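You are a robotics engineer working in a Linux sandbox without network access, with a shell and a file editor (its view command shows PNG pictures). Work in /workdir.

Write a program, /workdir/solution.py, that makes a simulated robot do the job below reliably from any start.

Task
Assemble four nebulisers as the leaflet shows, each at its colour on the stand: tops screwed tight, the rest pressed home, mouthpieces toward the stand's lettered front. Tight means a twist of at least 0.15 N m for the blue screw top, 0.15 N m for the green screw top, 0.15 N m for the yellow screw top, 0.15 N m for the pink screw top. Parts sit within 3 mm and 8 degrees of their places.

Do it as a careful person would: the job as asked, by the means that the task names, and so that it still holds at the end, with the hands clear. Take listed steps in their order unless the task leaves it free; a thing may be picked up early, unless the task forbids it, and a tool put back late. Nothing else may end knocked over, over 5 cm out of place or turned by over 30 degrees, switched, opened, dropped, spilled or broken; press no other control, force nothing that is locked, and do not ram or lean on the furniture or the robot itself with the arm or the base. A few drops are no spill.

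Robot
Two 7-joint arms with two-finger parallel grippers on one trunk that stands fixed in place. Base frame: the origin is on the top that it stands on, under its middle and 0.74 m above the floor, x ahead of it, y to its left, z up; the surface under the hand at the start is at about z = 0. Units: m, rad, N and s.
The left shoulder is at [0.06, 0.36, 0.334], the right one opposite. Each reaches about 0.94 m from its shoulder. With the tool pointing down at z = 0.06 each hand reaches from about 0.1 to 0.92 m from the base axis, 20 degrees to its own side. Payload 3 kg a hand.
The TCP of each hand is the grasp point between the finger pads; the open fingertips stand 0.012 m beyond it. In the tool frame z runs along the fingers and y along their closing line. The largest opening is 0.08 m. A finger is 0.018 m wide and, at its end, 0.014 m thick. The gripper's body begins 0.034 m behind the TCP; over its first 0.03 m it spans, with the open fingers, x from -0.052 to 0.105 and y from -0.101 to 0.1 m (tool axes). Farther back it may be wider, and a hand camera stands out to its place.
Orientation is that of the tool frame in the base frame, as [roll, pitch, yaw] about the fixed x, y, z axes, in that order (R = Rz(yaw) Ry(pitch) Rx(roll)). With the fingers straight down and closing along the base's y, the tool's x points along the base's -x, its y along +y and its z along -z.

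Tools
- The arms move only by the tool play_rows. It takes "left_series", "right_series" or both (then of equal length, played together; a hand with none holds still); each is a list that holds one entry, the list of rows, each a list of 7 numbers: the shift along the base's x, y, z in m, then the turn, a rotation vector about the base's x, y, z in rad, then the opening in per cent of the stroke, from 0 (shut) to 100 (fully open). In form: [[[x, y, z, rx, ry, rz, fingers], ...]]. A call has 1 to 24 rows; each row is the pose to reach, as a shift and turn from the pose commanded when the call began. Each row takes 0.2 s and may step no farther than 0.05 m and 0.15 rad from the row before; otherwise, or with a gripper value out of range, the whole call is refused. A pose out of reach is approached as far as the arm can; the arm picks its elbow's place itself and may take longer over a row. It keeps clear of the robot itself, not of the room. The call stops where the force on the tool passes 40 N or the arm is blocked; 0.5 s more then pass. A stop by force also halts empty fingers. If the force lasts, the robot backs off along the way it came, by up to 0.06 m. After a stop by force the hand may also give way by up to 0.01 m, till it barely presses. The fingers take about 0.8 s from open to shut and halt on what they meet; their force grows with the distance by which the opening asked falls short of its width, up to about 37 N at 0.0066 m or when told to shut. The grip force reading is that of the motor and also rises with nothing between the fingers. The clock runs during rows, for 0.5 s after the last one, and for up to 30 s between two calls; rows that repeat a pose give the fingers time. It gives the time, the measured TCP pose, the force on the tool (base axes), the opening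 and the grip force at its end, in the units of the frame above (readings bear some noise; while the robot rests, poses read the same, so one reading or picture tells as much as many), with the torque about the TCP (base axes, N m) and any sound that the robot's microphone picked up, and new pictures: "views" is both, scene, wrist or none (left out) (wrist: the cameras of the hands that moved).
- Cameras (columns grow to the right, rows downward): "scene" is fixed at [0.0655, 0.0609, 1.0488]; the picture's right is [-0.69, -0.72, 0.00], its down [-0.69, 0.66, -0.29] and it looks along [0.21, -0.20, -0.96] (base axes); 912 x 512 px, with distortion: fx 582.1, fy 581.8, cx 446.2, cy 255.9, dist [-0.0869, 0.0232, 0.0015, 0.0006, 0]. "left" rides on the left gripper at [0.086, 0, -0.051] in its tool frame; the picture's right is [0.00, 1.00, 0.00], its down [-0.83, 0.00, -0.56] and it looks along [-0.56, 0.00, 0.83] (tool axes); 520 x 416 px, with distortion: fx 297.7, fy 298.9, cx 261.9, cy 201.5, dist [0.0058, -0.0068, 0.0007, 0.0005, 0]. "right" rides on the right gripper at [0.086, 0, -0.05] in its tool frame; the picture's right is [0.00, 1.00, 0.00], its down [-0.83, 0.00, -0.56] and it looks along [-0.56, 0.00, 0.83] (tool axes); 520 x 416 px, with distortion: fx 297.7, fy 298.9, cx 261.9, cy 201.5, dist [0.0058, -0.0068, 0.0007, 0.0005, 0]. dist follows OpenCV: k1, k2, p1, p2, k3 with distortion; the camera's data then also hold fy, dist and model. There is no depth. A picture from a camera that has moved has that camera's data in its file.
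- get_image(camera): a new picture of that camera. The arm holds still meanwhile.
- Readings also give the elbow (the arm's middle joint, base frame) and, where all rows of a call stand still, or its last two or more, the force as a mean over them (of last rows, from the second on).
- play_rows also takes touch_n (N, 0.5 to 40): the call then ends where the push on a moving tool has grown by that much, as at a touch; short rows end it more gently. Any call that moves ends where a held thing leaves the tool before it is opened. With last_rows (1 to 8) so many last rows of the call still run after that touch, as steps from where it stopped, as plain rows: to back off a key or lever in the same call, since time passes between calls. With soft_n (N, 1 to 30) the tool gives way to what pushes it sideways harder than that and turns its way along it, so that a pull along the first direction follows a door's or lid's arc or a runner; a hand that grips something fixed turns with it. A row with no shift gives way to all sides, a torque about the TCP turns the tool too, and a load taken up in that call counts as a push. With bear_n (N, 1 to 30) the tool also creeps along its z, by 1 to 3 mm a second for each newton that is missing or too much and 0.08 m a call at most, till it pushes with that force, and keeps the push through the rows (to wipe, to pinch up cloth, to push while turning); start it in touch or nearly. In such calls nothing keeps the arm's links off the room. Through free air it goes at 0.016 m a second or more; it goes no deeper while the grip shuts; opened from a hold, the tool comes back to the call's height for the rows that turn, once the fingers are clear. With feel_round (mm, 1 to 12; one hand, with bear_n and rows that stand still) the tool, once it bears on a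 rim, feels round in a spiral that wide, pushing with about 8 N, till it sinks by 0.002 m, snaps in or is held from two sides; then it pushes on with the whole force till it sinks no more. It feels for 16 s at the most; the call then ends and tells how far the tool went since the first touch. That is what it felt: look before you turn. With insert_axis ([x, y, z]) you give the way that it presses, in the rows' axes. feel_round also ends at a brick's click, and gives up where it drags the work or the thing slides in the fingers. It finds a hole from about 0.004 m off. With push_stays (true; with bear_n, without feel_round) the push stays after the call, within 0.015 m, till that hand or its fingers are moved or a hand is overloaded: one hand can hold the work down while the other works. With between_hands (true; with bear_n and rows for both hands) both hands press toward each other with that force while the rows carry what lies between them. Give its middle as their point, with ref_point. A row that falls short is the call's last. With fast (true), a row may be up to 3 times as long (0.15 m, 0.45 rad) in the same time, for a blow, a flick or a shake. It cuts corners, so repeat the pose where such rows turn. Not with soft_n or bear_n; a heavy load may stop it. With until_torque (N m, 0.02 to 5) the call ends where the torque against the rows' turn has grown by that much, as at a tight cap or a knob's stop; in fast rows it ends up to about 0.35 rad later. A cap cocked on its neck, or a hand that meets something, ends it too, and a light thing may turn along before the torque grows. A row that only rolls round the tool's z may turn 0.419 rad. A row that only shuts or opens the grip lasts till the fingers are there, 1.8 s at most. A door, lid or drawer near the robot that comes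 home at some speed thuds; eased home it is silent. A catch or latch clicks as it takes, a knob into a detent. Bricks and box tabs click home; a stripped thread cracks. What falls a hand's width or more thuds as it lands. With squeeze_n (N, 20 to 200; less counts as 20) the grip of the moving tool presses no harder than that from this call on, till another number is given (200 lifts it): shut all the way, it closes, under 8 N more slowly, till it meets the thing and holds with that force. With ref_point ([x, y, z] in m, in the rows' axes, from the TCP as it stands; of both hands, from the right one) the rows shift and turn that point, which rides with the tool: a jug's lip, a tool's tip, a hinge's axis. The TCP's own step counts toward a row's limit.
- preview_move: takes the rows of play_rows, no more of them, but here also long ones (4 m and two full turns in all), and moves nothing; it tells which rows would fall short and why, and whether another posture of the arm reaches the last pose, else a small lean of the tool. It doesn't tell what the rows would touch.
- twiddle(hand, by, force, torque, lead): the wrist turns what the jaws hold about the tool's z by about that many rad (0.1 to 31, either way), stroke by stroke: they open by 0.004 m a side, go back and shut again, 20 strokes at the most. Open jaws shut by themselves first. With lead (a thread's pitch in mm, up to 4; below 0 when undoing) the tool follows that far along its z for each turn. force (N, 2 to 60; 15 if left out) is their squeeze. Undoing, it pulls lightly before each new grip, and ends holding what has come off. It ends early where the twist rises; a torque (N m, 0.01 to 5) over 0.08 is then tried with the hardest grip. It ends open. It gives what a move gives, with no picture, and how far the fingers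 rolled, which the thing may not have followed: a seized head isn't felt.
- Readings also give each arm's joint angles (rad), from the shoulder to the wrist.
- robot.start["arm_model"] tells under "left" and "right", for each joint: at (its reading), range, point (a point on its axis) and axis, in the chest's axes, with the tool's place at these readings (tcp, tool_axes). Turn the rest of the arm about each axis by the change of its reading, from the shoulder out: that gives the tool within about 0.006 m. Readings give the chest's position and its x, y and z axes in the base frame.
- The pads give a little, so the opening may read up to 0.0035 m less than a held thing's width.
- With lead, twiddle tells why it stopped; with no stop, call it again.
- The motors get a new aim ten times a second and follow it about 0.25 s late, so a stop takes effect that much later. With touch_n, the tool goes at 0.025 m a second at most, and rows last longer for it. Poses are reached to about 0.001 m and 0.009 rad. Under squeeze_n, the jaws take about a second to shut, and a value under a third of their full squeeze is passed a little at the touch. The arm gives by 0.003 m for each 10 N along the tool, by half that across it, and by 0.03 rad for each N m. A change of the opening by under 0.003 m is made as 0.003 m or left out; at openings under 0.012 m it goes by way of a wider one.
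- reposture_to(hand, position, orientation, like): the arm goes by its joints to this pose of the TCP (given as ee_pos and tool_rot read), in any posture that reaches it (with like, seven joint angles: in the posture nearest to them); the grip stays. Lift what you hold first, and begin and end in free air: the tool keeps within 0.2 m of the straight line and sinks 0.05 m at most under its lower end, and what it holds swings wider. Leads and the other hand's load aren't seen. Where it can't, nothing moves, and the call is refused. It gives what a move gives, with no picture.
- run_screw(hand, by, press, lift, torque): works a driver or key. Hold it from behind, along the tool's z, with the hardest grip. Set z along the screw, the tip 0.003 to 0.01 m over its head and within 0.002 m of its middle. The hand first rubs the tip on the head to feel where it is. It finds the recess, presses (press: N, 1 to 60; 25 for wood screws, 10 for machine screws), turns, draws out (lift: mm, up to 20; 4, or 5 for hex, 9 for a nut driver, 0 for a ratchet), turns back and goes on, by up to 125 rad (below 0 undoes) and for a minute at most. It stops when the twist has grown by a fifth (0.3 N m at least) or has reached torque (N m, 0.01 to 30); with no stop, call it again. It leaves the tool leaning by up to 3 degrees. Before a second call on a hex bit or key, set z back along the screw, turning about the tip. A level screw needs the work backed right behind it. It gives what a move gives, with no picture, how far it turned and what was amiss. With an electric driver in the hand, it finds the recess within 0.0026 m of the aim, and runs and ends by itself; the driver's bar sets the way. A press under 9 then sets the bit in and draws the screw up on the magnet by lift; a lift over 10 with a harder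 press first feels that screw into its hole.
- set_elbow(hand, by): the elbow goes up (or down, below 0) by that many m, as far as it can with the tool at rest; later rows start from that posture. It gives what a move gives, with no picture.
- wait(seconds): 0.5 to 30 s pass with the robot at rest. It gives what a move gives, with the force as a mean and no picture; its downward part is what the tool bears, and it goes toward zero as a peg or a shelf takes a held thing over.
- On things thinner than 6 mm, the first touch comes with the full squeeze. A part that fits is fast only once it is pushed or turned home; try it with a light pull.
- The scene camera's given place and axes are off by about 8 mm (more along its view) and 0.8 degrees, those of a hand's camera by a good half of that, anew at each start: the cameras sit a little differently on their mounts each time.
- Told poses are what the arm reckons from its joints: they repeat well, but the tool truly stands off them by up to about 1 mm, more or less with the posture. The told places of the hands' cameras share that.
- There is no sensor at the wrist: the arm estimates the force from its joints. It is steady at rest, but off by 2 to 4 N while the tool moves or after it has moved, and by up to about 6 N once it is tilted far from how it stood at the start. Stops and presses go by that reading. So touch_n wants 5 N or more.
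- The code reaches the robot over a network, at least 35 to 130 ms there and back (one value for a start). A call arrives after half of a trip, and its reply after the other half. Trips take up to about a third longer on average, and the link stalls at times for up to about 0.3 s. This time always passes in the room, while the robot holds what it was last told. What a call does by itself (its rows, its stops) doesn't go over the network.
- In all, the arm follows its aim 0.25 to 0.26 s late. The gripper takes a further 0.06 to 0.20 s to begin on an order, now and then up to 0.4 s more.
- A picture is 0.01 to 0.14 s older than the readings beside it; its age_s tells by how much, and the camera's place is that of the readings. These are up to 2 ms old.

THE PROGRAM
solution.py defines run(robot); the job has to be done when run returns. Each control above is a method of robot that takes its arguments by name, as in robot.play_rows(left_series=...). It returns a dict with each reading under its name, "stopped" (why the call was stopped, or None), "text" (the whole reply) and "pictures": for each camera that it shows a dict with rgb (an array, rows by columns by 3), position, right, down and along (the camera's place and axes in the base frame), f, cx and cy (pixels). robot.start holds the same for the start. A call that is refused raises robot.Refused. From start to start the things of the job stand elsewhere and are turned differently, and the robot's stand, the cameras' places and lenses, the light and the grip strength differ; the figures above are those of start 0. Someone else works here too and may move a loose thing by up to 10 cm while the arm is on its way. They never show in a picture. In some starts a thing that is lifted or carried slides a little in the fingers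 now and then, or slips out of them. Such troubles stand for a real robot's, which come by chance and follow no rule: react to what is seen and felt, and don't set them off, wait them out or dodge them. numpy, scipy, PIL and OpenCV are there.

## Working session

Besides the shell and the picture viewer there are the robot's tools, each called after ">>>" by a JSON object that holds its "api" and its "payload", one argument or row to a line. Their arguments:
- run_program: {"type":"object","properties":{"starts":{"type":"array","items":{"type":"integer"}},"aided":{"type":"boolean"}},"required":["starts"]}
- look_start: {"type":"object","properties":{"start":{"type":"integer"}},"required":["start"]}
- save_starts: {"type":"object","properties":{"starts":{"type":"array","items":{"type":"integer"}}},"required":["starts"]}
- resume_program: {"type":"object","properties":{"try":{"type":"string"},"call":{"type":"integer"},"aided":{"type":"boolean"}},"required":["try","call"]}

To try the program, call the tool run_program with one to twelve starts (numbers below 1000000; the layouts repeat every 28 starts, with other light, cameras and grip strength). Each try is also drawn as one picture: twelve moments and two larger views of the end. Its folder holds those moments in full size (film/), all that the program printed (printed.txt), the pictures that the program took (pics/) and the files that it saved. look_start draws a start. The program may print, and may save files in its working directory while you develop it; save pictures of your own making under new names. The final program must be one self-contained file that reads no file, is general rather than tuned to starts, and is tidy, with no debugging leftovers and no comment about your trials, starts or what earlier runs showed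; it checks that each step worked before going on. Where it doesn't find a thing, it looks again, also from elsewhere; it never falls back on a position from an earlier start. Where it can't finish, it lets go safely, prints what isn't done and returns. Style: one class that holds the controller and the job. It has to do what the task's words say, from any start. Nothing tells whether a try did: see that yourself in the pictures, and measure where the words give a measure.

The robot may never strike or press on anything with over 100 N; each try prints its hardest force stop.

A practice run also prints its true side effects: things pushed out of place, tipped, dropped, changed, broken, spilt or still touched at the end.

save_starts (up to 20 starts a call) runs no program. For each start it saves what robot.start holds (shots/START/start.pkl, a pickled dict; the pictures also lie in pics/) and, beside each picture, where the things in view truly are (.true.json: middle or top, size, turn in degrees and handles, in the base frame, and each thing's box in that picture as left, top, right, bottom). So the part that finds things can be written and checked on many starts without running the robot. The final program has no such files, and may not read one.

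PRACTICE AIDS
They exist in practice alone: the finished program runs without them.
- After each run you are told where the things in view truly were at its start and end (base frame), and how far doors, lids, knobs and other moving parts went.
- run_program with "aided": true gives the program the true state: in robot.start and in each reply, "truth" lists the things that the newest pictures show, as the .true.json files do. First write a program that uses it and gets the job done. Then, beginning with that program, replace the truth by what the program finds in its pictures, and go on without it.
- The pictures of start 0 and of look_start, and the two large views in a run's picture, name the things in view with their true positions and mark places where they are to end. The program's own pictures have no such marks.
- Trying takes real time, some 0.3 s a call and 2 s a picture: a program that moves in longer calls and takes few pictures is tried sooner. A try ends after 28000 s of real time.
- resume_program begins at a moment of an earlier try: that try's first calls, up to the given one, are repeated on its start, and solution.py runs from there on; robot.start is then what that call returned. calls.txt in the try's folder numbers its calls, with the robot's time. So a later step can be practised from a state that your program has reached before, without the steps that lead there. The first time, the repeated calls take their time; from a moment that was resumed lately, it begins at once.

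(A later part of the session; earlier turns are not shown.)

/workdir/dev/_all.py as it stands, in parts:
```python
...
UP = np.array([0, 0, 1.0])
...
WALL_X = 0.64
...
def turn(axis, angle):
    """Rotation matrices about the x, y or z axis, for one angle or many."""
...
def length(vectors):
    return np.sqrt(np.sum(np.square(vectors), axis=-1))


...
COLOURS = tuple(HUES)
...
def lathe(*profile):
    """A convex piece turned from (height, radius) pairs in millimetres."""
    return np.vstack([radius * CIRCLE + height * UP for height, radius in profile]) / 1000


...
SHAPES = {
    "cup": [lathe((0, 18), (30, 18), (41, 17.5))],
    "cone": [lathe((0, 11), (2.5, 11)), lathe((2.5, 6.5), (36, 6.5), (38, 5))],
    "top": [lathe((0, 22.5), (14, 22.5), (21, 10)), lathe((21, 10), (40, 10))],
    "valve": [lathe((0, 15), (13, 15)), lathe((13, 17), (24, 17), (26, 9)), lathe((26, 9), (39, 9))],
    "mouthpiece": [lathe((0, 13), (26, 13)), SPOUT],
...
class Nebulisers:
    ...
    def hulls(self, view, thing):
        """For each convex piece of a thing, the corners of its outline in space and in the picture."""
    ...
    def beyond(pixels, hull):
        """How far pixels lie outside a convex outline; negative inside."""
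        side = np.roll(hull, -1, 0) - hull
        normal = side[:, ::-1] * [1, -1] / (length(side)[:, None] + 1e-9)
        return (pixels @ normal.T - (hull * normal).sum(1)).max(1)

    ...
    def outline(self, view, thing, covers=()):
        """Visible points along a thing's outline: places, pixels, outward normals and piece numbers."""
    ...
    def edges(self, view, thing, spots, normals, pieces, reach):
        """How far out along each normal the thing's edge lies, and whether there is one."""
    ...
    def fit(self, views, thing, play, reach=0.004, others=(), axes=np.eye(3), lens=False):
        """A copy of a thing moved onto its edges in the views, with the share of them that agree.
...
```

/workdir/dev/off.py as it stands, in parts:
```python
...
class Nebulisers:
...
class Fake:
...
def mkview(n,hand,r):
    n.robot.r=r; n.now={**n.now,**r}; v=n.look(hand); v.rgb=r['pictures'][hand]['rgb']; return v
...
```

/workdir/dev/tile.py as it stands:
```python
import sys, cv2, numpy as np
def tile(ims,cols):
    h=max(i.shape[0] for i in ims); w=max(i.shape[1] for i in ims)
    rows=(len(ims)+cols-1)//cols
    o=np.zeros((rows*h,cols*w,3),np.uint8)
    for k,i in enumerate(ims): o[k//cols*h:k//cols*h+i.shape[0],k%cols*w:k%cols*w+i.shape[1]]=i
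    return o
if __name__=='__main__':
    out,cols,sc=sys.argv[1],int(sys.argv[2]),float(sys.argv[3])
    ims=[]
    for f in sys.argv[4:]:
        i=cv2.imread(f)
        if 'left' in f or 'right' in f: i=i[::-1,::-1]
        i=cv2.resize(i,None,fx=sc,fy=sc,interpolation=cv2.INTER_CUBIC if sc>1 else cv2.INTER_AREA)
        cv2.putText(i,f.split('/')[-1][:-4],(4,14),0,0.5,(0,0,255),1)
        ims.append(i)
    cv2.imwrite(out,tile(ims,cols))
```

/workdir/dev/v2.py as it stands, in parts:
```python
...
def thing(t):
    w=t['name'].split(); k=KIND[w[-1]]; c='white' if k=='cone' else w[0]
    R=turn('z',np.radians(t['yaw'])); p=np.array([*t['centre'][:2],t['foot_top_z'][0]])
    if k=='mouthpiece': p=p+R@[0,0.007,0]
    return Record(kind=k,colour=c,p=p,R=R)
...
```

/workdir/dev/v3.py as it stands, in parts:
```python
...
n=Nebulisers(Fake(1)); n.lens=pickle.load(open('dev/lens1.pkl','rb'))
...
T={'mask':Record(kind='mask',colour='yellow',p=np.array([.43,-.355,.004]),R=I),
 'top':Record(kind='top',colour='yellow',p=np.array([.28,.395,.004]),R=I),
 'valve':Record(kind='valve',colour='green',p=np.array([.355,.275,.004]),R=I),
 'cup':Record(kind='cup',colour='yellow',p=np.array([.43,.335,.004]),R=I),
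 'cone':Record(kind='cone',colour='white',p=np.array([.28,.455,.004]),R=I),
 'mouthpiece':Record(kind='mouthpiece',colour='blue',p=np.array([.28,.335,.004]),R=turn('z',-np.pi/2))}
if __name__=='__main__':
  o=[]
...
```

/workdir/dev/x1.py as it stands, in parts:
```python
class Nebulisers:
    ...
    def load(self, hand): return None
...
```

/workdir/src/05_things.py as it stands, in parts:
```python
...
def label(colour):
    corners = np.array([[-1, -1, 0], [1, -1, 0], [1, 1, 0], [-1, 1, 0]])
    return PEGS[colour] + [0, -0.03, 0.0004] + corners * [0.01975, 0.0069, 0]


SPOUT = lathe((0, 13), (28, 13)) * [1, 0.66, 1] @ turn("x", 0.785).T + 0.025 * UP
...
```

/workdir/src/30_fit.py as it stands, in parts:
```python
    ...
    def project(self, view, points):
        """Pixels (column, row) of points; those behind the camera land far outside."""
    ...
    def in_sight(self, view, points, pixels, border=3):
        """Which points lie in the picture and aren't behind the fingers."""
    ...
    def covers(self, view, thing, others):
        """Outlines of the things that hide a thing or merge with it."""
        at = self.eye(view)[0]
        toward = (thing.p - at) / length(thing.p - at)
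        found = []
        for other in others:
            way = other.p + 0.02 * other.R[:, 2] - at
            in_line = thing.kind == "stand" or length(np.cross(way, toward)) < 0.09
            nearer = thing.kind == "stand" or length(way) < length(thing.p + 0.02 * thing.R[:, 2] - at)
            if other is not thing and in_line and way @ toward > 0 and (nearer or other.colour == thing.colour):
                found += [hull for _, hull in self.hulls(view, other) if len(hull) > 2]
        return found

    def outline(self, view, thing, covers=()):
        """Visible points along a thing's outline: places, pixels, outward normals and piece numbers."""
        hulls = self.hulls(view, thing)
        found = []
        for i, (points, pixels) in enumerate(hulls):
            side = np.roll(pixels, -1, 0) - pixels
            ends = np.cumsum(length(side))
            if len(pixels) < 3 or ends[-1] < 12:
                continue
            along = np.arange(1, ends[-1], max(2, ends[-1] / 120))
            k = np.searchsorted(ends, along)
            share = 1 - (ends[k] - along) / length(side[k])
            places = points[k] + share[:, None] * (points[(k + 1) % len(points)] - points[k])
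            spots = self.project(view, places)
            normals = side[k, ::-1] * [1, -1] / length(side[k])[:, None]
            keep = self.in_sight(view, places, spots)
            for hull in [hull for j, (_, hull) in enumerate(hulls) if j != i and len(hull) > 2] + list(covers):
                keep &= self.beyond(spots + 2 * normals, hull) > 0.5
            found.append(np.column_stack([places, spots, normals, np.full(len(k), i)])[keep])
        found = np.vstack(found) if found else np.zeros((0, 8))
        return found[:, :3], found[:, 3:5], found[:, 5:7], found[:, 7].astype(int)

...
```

View /workdir/dev/a.png

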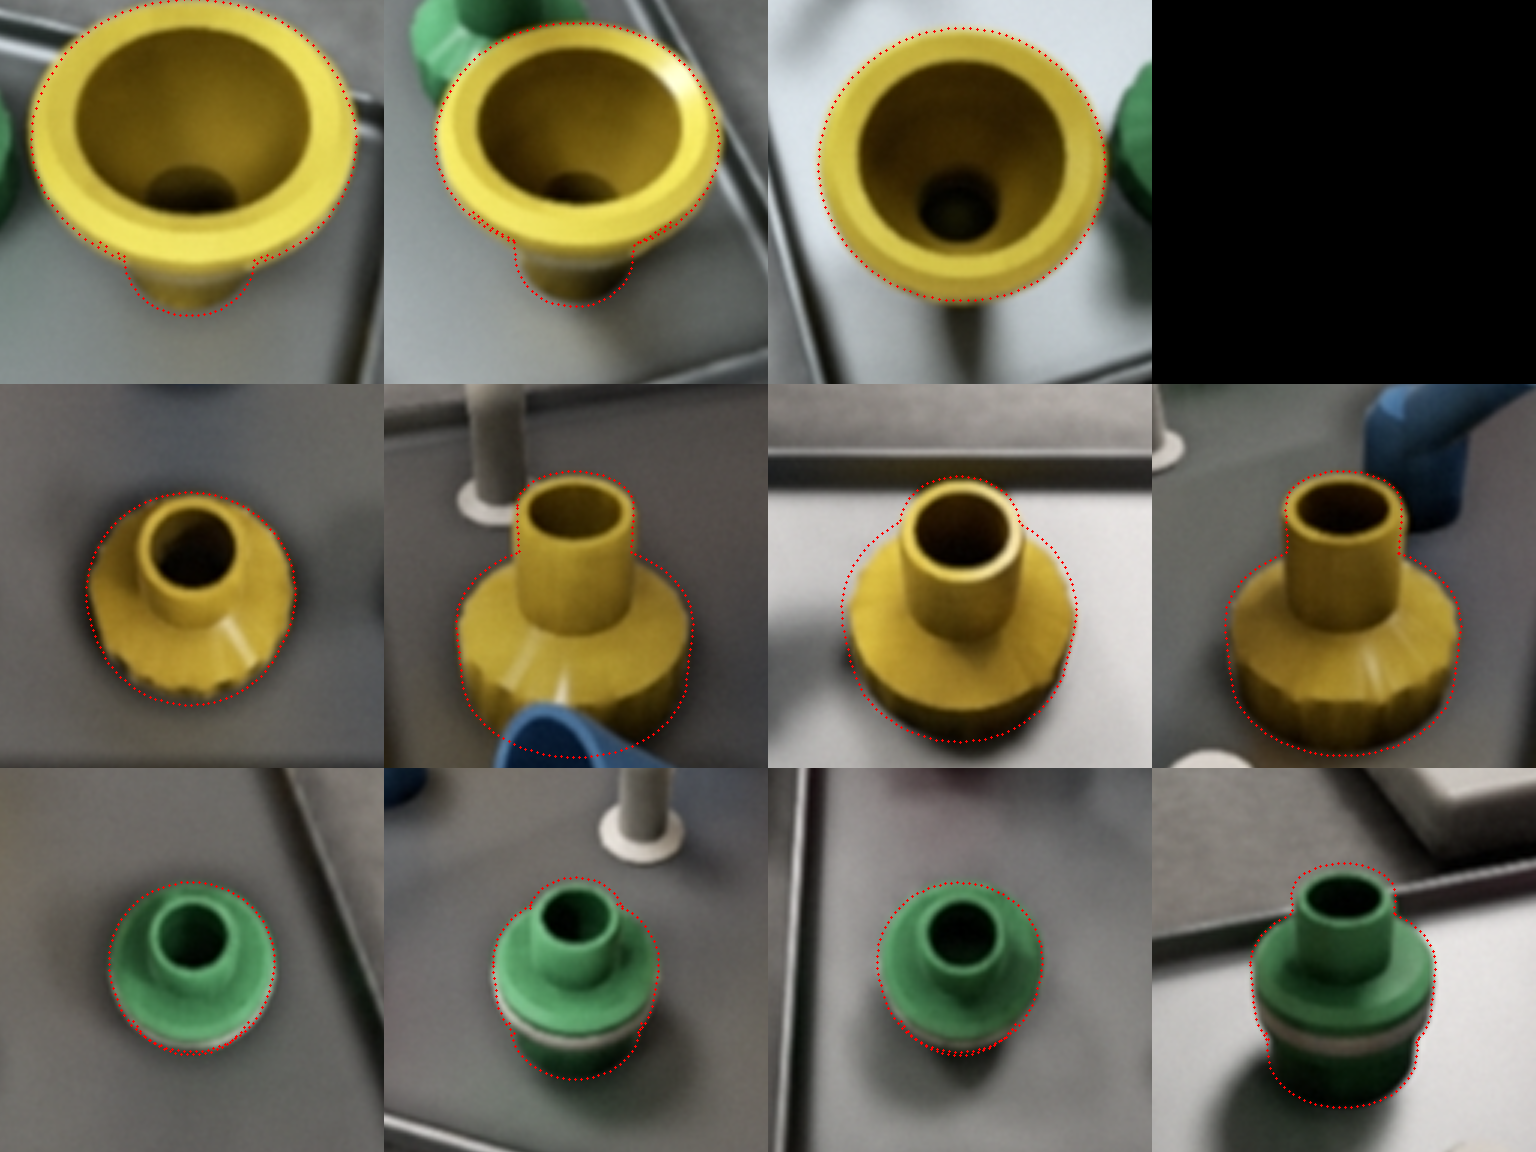

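View /workdir/dev/b.png

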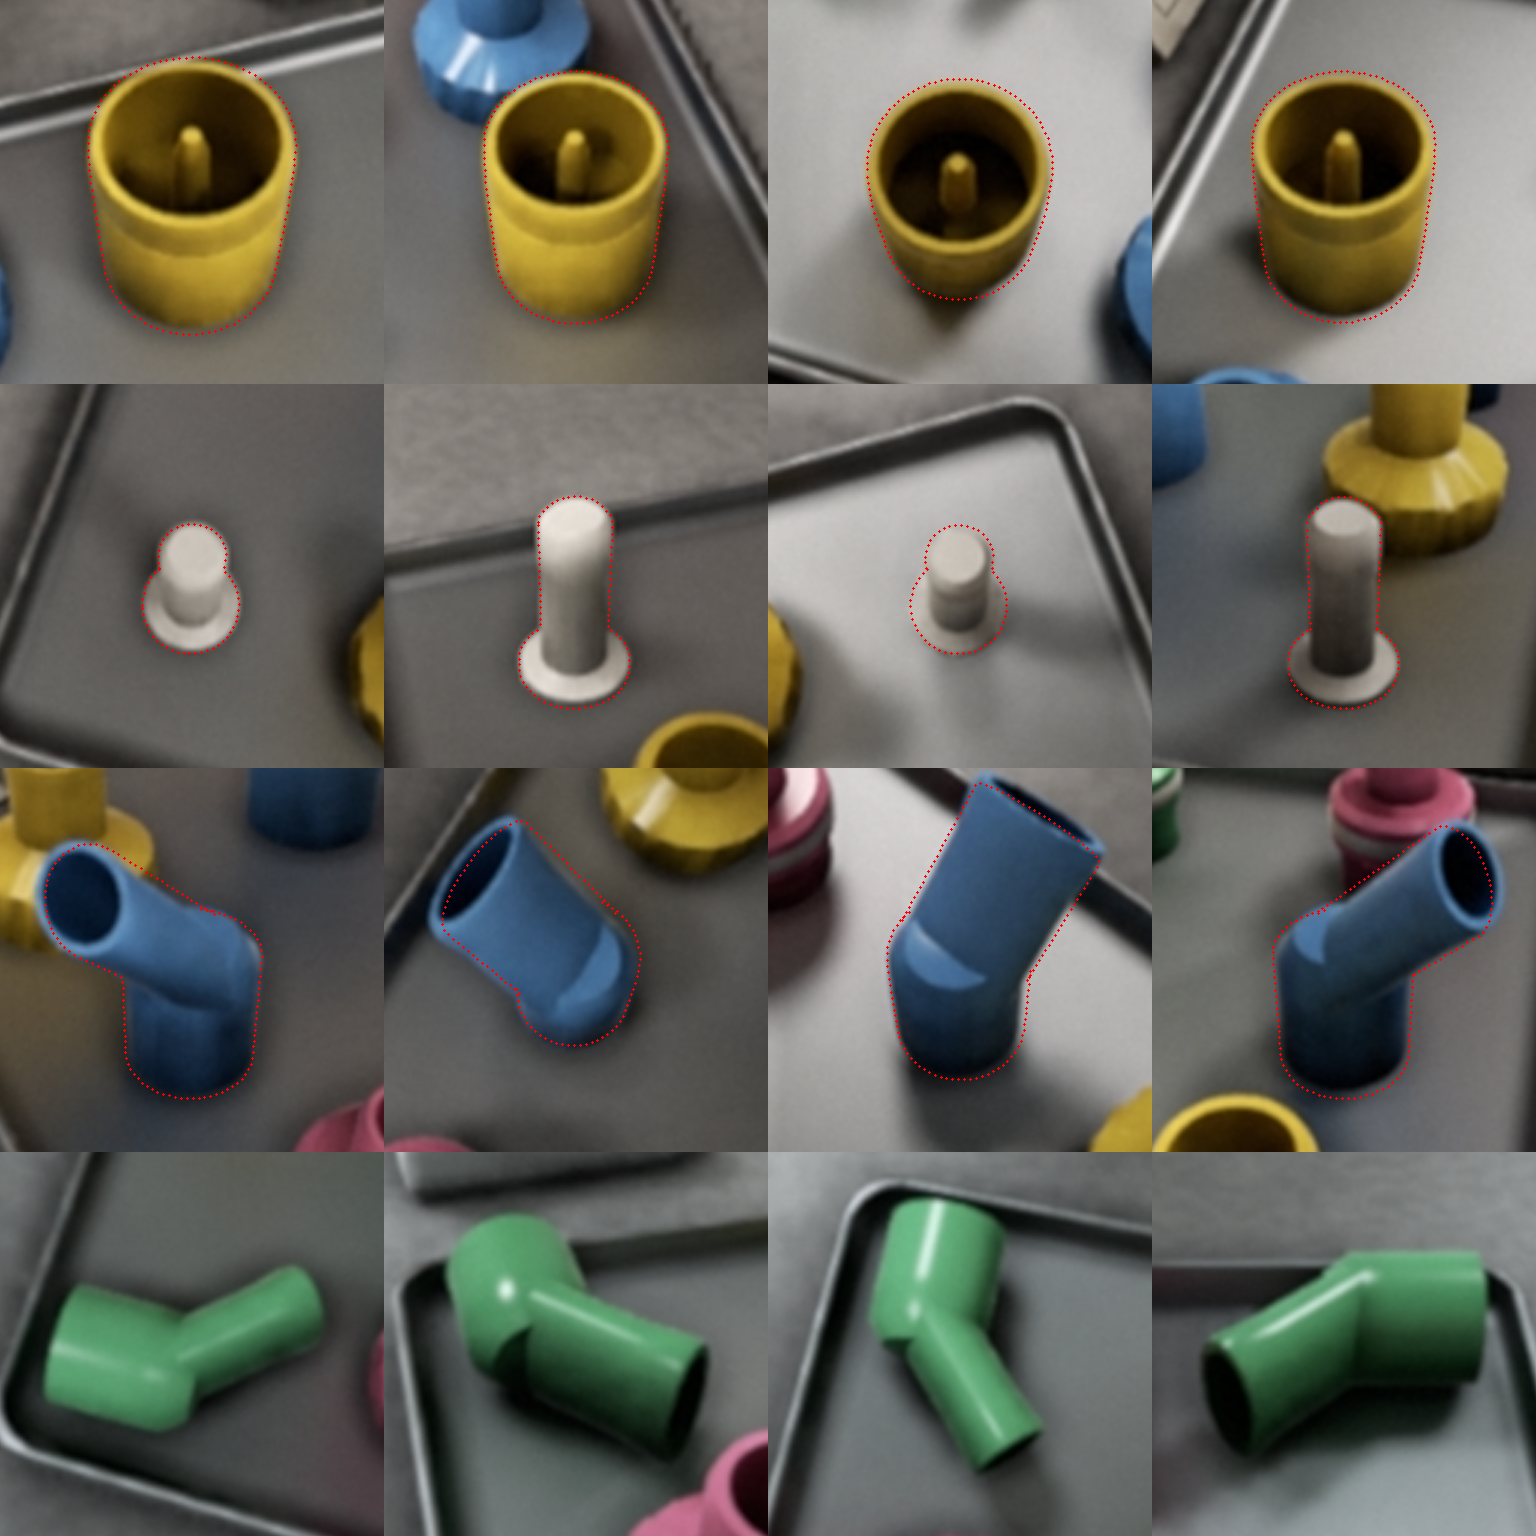

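```bash
cd /workdir && cat > dev/v4.py <<'E'
exec(open('/workdir/dev/v3.py').read().replace("__name__=='__main__'","0"))
def spout(a):
    return lathe((0,a[0]),(a[1],a[0]))*[1,a[2]/a[0],1]@turn('x',np.radians(a[3])).T+a[4]/1000*UP
M={'cup':(lambda a:[lathe((a[0],a[1]),(30,a[1]),(a[2],a[3]))],[0,18,41,17.5]),
'cone':(lambda a:[lathe((0,a[0]),(a[1],a[0])),lathe((2,a[2]),(a[3],a[2]),(38,a[4]))],[11,2.5,6.5,36,5]),
'top':(lambda a:[lathe((0,a[0]),(a[1],a[0]),(a[2],a[3])),lathe((a[2],a[3]),(a[4],a[3]))],[22,14,21,10.5,40]),
'valve':(lambda a:[lathe((0,a[0]),(a[1],a[0])),lathe((a[1],a[2]),(a[3],a[2]),(a[4],a[5])),lathe((a[4],a[5]),(a[6],a[5]))],[15,13,17,24,26,9,39]),
'mask':(lambda a:[lathe((0,a[0]),(a[1],a[0])),lathe((a[1],a[0]),(39,a[2])),lathe((39,a[2]),(a[3],a[4]),(a[5],a[6]))],[13,18,24,42,26,46.5,23]),
'mouthpiece':(lambda a:[lathe((0,a[0]),(a[1],a[0]),(a[2],a[3])),spout(a[4:])],[13,22,30,10,12.5,31,7.8,45,24])}
ly=[v for tag,v in V if tag=='lying']
SHAPES['mouthpiece']=M['mouthpiece'][0](np.array(M['mouthpiece'][1],float))
best=None
for yaw in np.arange(12)*np.pi/6:
  for s in (1,-1):
    R=turn('z',yaw)@turn('y',s*np.pi/2); t=Record(kind='mouthpiece',colour='green',p=np.array([.268,-.174,.017])-R@[0,-0.007,0.026],R=R)
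    f=n.fit(ly,t,[.01,.01,.002,.1,.1,.3],reach=0.006)
    if best is None or f.score>best.score: best=f
print('lying',best.score,best.p*1000,best.R)
T['lying']=best
raw={id(v):dict(v.signals) for _,v in V}
for c in (1e4,100,40,15):
  for _,v in V:
    lum=cv2.GaussianBlur(v.rgb.max(2).astype(np.float32),(0,0),0.7)
    for col in COLOURS: v.signals[col]=raw[id(v)][col]*(c+120)/(c+lum)
  print('c',c)
  for k,(fn,a0) in M.items():
    a0=np.array(a0,float); a=a0.copy(); ts=[T[k]]+[T['lying']]*(k=='mouthpiece'); tags=[k,'lying']
    for it in range(4):
        SHAPES[k]=fn(a); obs=[]; sc=[]
        for j,t in enumerate(ts):
            vs=[v for tag,v in V if tag==tags[j]]
            f=n.fit(vs,t,[0.01,0.01,0.0001,0,0,0.0] if j==0 else [.01,.01,.002,.1,.1,.3],reach=0.002); sc.append(f.score)
            for v in vs:
                _,sp,no,pi=n.outline(v,f); m,ok=n.edges(v,f,sp,no,pi,3); obs.append((v,f,(sp+no*(m+0.25)[:,None])[ok]))
        def res(a):
            SHAPES[k]=fn(a)
            return np.concatenate([np.min([n.beyond(e,h) for _,h in n.hulls(v,f)],0) for v,f,e in obs]+[(a-a0)*0.5])
        o=least_squares(res,a,loss='cauchy',f_scale=0.5,diff_step=None,x_scale=1); a=o.x
    print('  ',k,a,'score',np.round(sc,2),'mad %.2f'%np.median(abs(o.fun)))
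E
python dev/v4.py
```

```text
lying 0.6434892541087232 [ 260.38 -148.38   16.69] [[-0.04 -1.    0.02]
 [ 0.02 -0.02 -1.  ]
 [ 1.   -0.04  0.02]]
c 10000.0
   cup [ 2.38 18.09 40.15 17.53] score [0.9] mad 0.29
   cone [10.58  4.32  6.66 35.91  5.77] score [0.72] mad 0.49
   top [21.81 15.49 21.   10.83 40.77] score [0.63] mad 0.57
   valve [12.08 22.47 17.02 25.37 26.    8.76 39.15] score [0.79] mad 0.31
   mask [12.89 18.   24.   38.4  25.91 43.84 26.2 ] score [0.9] mad 0.25
   mouthpiece [12.97 23.67 29.7   9.49 12.77 32.94  8.29 42.05 22.41] score [0.62 0.75] mad 0.37
c 100
   cup [ 2.91 18.33 40.02 17.78] score [0.79] mad 0.43
   cone [10.58  4.32  6.66 35.91  5.77] score [0.72] mad 0.49
   top [21.99 15.65 21.   11.07 40.97] score [0.55] mad 0.67
   valve [12.3  22.21 16.98 25.94 26.    8.84 39.07] score [0.76] mad 0.34
   mask [12.92 18.   24.   38.4  26.19 43.86 26.39] score [0.81] mad 0.34
   mouthpiece [13.03 23.87 30.56  9.09 12.62 32.61  8.5  42.62 22.67] score [0.53 0.69] mad 0.58
c 40
   cup [ 3.07 18.43 39.95 17.87] score [0.69] mad 0.52
   cone [10.58  4.32  6.66 35.91  5.77] score [0.72] mad 0.49
   top [22.02 15.8  21.   11.12 41.05] score [0.51] mad 0.76
   valve [12.36 22.1  16.96 26.13 26.    8.91 38.93] score [0.7] mad 0.37
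   mask [12.94 18.   24.   38.33 26.25 43.85 26.44] score [0.78] mad 0.38
   mouthpiece [13.09 24.08 30.87  8.82 12.7  32.37  8.59 43.04 22.85] score [0.49 0.62] mad 0.76
c 15
   cup [ 3.   18.48 39.9  17.9 ] score [0.64] mad 0.56
   cone [10.58  4.32  6.66 35.91  5.77] score [0.72] mad 0.49
   top [22.04 15.91 21.   11.14 41.14] score [0.5] mad 0.91
   valve [13.02 22.03 16.98 26.11 26.    8.95 38.81] score [0.67] mad 0.42
   mask [12.95 18.   24.   38.29 26.28 43.85 26.48] score [0.76] mad 0.41
   mouthpiece [12.99 23.96 30.9   8.51 12.76 31.88  8.51 43.96 23.34] score [0.5  0.62] mad 0.78
```

```bash
cd /workdir && python - <<'E'
s=open('src/05_things.py').read()
i=s.index('SPOUT =')
s=s[:i]+'''SPOUT = lathe((0, 12.8), (32, 12.8)) * [1, 0.65, 1] @ turn("x", 0.75).T + 0.0224 * UP
# Each part as convex pieces, with its foot at the origin and its axis along z.
SHAPES = {
    "cup": [lathe((0, 16.5), (2.5, 18), (30, 18), (40.3, 17.5))],
    "cone": [lathe((0, 10.7), (3.5, 10.7)), lathe((3.5, 6.6), (36, 6.6), (38, 5.8))],
    "top": [lathe((0, 21.8), (15.3, 21.8), (21, 10.9)), lathe((21, 10.9), (40.5, 10.9))],
    "valve": [lathe((0, 13.5), (15, 14.5)), lathe((21.5, 17), (25.3, 17)), lathe((25.3, 8.8), (39, 8.8))],
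    "mouthpiece": [lathe((0, 13), (23.7, 13), (29.7, 9.5)), SPOUT],
    "mask": [lathe((0, 13), (18, 13)), lathe((18, 13), (38.4, 24)), lathe((38.4, 26), (43.7, 26.1), (46, 22))],
    "stand": [label(colour) for colour in COLOURS]}
MIDDLES = {kind: (np.vstack(pieces).min(0) + np.vstack(pieces).max(0)) / 2 for kind, pieces in SHAPES.items()}
# The ways a part can rest besides upright: its tilt, and its roll about its own axis, in degrees.
RESTS = {
    "cup": [(90, 0), (180, 0)],
    "cone": [(97, 0), (180, 0)],
    "top": [(90, 0), (113, 0), (180, 0)],
    "valve": [(88, 0), (110, 0), (180, 0)],
    "mouthpiece": [(90, 0), (90, 180), (70, 90), (90, -90), (133, -90)],
    "mask": [(71, 0), (180, 0)]}
ENDS = {"blue": "mouthpiece", "green": "mouthpiece", "yellow": "mask", "pink": "mask"}
CELL = 0.003
GRID = np.stack(np.meshgrid(np.arange(-0.03, WALL_X, CELL), np.arange(-0.78, 0.66, CELL), [0.0],
                            indexing="ij"), -1)[:, :, 0]


def middle_of(thing):
    return thing.p + thing.R @ MIDDLES[thing.kind]


def resting(kind, colour, spot, R):
    """A part turned by R that rests with its middle over a spot."""
    p = spot - R @ MIDDLES[kind]
    p[2] = spot[2] - (np.vstack(SHAPES[kind]) @ R[2]).min()
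    return Record(kind=kind, colour=colour, p=p, R=R)
'''
open('src/05_things.py','w').write(s)
s=open('src/30_fit.py').read()
s=s.replace('''            for hull in [hull for j, (_, hull) in enumerate(hulls) if j != i and len(hull) > 2] + list(covers):
                keep &= self.beyond(spots + 2 * normals, hull) > 0.5
''','''            for j, (_, hull) in enumerate(hulls):
                if j != i and len(hull) > 2:
                    keep &= self.beyond(spots + 0.4 * normals, hull) > 0
            for hull in covers:
                keep &= (self.beyond(spots, hull) > 0.5) & (self.beyond(spots + 2 * normals, hull) > 0.5)
''')
s=s.replace("other.p + 0.02 * other.R[:, 2] - at","middle_of(other) - at").replace("length(thing.p + 0.02 * thing.R[:, 2] - at)","length(middle_of(thing) - at)").replace("toward = (thing.p - at) / length(thing.p - at)","toward = (middle_of(thing) - at) / length(middle_of(thing) - at)")
open('src/30_fit.py','w').write(s)
E
cat > src/40_find.py <<'E'

    # ---- Finding things ----

    def plan(self, views, images, height):
        """The images of the views laid on a level plane; nan where a view doesn't show a cell."""
        points = (GRID + height * UP).reshape(-1, 3)
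        layers = np.full((len(views), len(points)) + images[0].shape[2:], np.nan, images[0].dtype)
        for layer, view, image in zip(layers, views, images):
            near = np.flatnonzero(length(points - view.at) < 0.6)
            pixels = self.project(view, points[near])
            shown = self.in_sight(view, points[near], pixels)
            column, row = np.round(pixels[shown]).astype(int).T
            layer[near[shown]] = image[row, column]
        return layers.reshape((len(views),) + GRID.shape[:2] + images[0].shape[2:])
E
cat > dev/v5.py <<'E'
exec(open('/workdir/dev/off.py').read())
import warnings; warnings.simplefilter('ignore')
o=[]
for S in (0,7,21):
    log,truth=pickle.load(open(f'runs/018_start{S}/log.pkl','rb'))
    n=Nebulisers(Fake(S)); n.lens=pickle.load(open(f'dev/lens{S}.pkl','rb'))
    V=[mkview(n,h,r) for tag,h,r in log if tag=='survey']
    t=time.time()
    rgb=np.nanmedian(n.plan(V,[v.rgb.astype(np.float32) for v in V],0.004),0); print(time.time()-t)
    tint=n.plan(V,[v.tint for v in V],0.0)
    cream=np.nanmin((tint*np.exp(-1j*np.radians(38))).real,0)
    th=[]
    for v in V:
        l=v.signals['white']; h=cv2.morphologyEx(l,cv2.MORPH_TOPHAT,cv2.getStructuringElement(cv2.MORPH_ELLIPSE,(23,23)))
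        th.append(np.minimum(h/(l+20),0.3)*(abs(v.tint)<0.12))
    L=n.plan(V,th,0.04); c=np.nanmean(np.sqrt(L),0)**2*(np.isfinite(L).sum(0)>=2)
    g=lambda a:np.dstack([np.clip(np.nan_to_num(a),0,255).astype(np.uint8)]*3)
    o+=[np.nan_to_num(rgb)[...,::-1].astype(np.uint8)[::-1,::-1],g(cream*2000)[::-1,::-1],g(c*850)[::-1,::-1]]
cv2.imwrite('dev/a.png',cv2.resize(tile(o,3),None,fx=1.3,fy=1.3))
E
python dev/v5.py
```

```text
0.2913944721221924
0.25029659271240234
0.2243330478668213
```

View /workdir/dev/a.png

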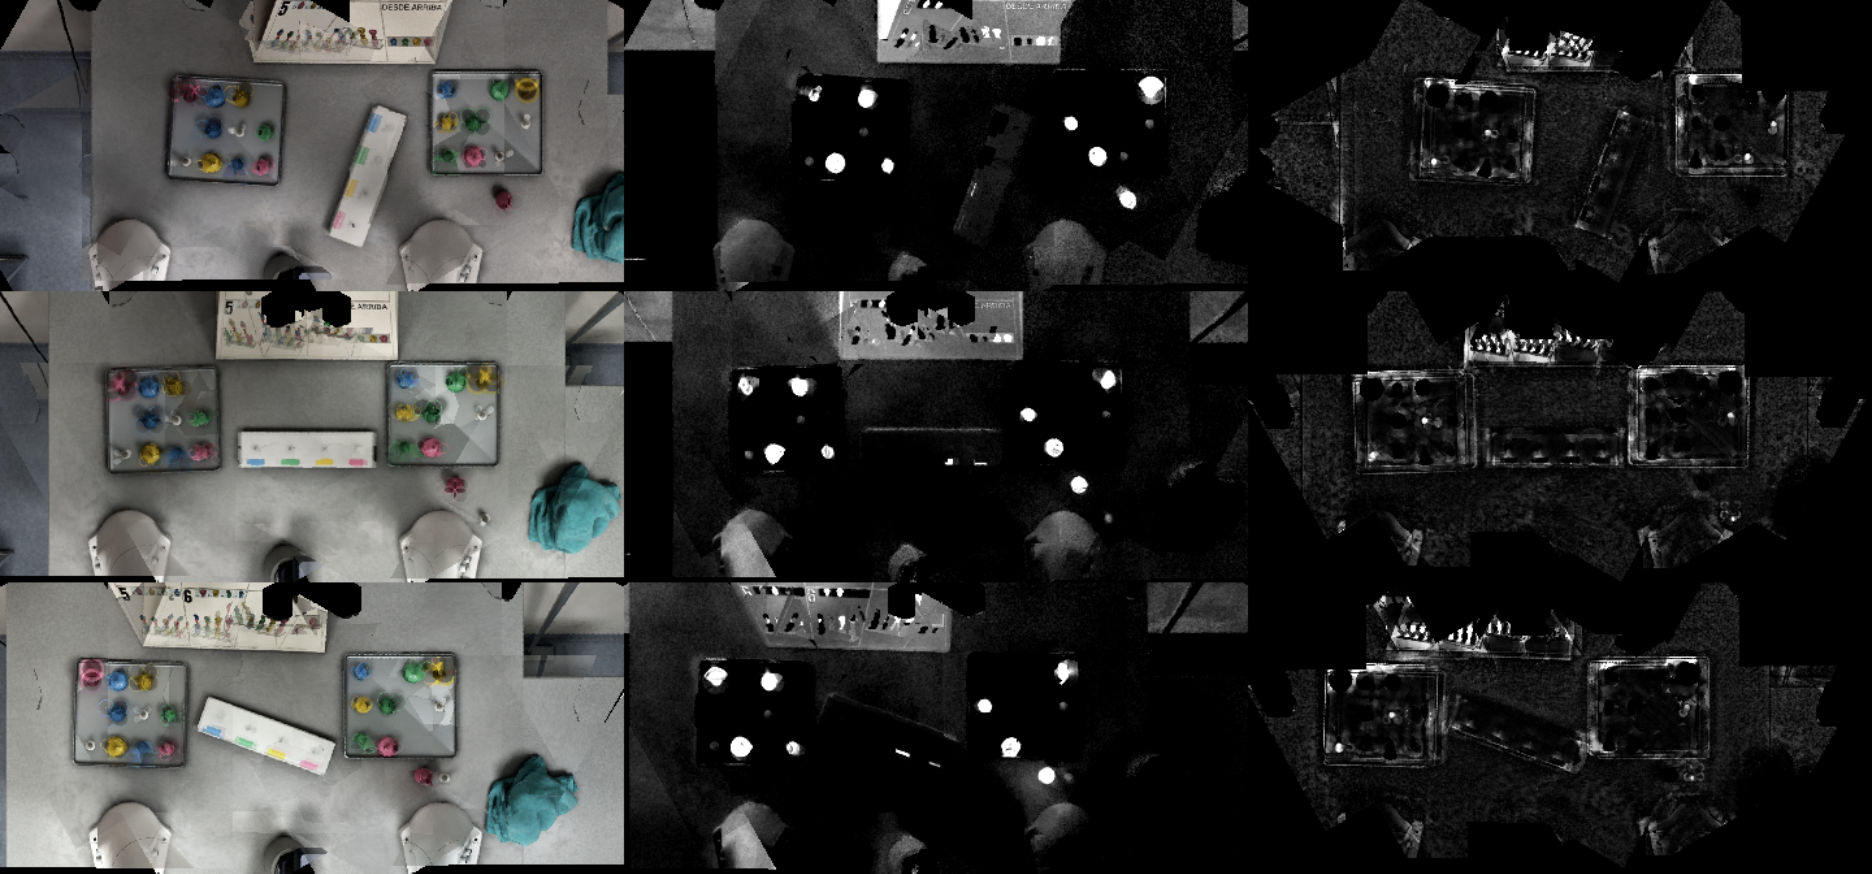

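```bash
cd /workdir && cat > dev/v6.py <<'E'
exec(open('/workdir/dev/off.py').read())
import warnings; warnings.simplefilter('ignore')
def rings(view,radius,height):
    lum=view.signals['white']
    g=cv2.Sobel(lum,-1,1,0)+1j*cv2.Sobel(lum,-1,0,1)
    G=g*g/(abs(g)**2+20**2)*(abs(view.tint)<0.15)
    r=radius*view.focus[0]/(view.at[2]-height)
    k=np.arange(-int(r)-2,int(r)+3); z=k+1j*k[:,None]
    w=np.exp(-(abs(z)-r)**2); K=w/w.sum()*np.exp(2j*np.angle(z))
    o=cv2.filter2D(G.real,-1,K.real)+cv2.filter2D(G.imag,-1,K.imag)
    return cv2.dilate(o.astype(np.float32),np.ones((3,3)))
o=[]
for S in (0,1,7,10,20,21):
    log,truth=pickle.load(open(f'runs/018_start{S}/log.pkl','rb'))
    n=Nebulisers(Fake(S)); n.lens=pickle.load(open(f'dev/lens{S}.pkl','rb'))
    V=[mkview(n,h,r) for tag,h,r in log if tag=='survey']
    c=0
    for r,h in((0.0063,0.038),(0.0107,0.004)):
        L=n.plan(V,[rings(v,r,h) for v in V],h); c=c+np.nansum(L,0)/(np.isfinite(L).sum(0)+1)
    pk=(c==ndimage.maximum_filter(c,9))&(c>0.1); P=GRID[pk]; s=c[pk]; i=np.argsort(-s)[:10]
    T=np.array([t['centre'][:2] for t in truth.values() if 'cone' in t['name']])
    print(S,' '.join('%.2f%s'%(s[j],'*' if length(T-P[j,:2]).min()<0.006 else '(%.2f,%.2f)'%tuple(P[j,:2])) for j in i))
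E
python dev/v6.py
```

```text
0 1.09* 1.03* 1.00* 0.78* 0.50(0.61,-0.23) 0.50(0.02,-0.42) 0.48(0.06,-0.45) 0.46(0.05,0.44) 0.45(0.06,0.27) 0.44(0.34,-0.22)
1 1.12* 1.07* 0.92* 0.87* 0.58(0.60,0.17) 0.54(0.28,0.02) 0.53(0.29,-0.06) 0.51(0.06,0.44) 0.49(0.58,0.17) 0.48(0.02,-0.42)
7 1.02* 0.97* 0.94* 0.72* 0.71(0.28,-0.09) 0.56(0.28,-0.01) 0.52(0.28,-0.16) 0.51(0.28,0.06) 0.51(0.13,-0.45) 0.50(0.06,-0.28)
10 1.12* 1.05* 0.93* 0.86* 0.56(0.29,0.01) 0.54(0.06,-0.28) 0.53(0.06,0.44) 0.50(0.02,-0.42) 0.50(0.29,-0.06) 0.50(0.06,0.27)
20 1.01* 0.95* 0.95* 0.85* 0.62(0.25,-0.02) 0.55(0.06,0.27) 0.55(0.60,0.14) 0.54(0.06,-0.28) 0.50(0.02,-0.42) 0.49(0.06,0.44)
21 1.16* 0.97* 0.87* 0.83* 0.59(0.60,0.22) 0.53(0.28,0.01) 0.47(0.58,0.22) 0.46(0.06,0.27) 0.46(0.06,-0.28) 0.46(0.25,-0.06)
```

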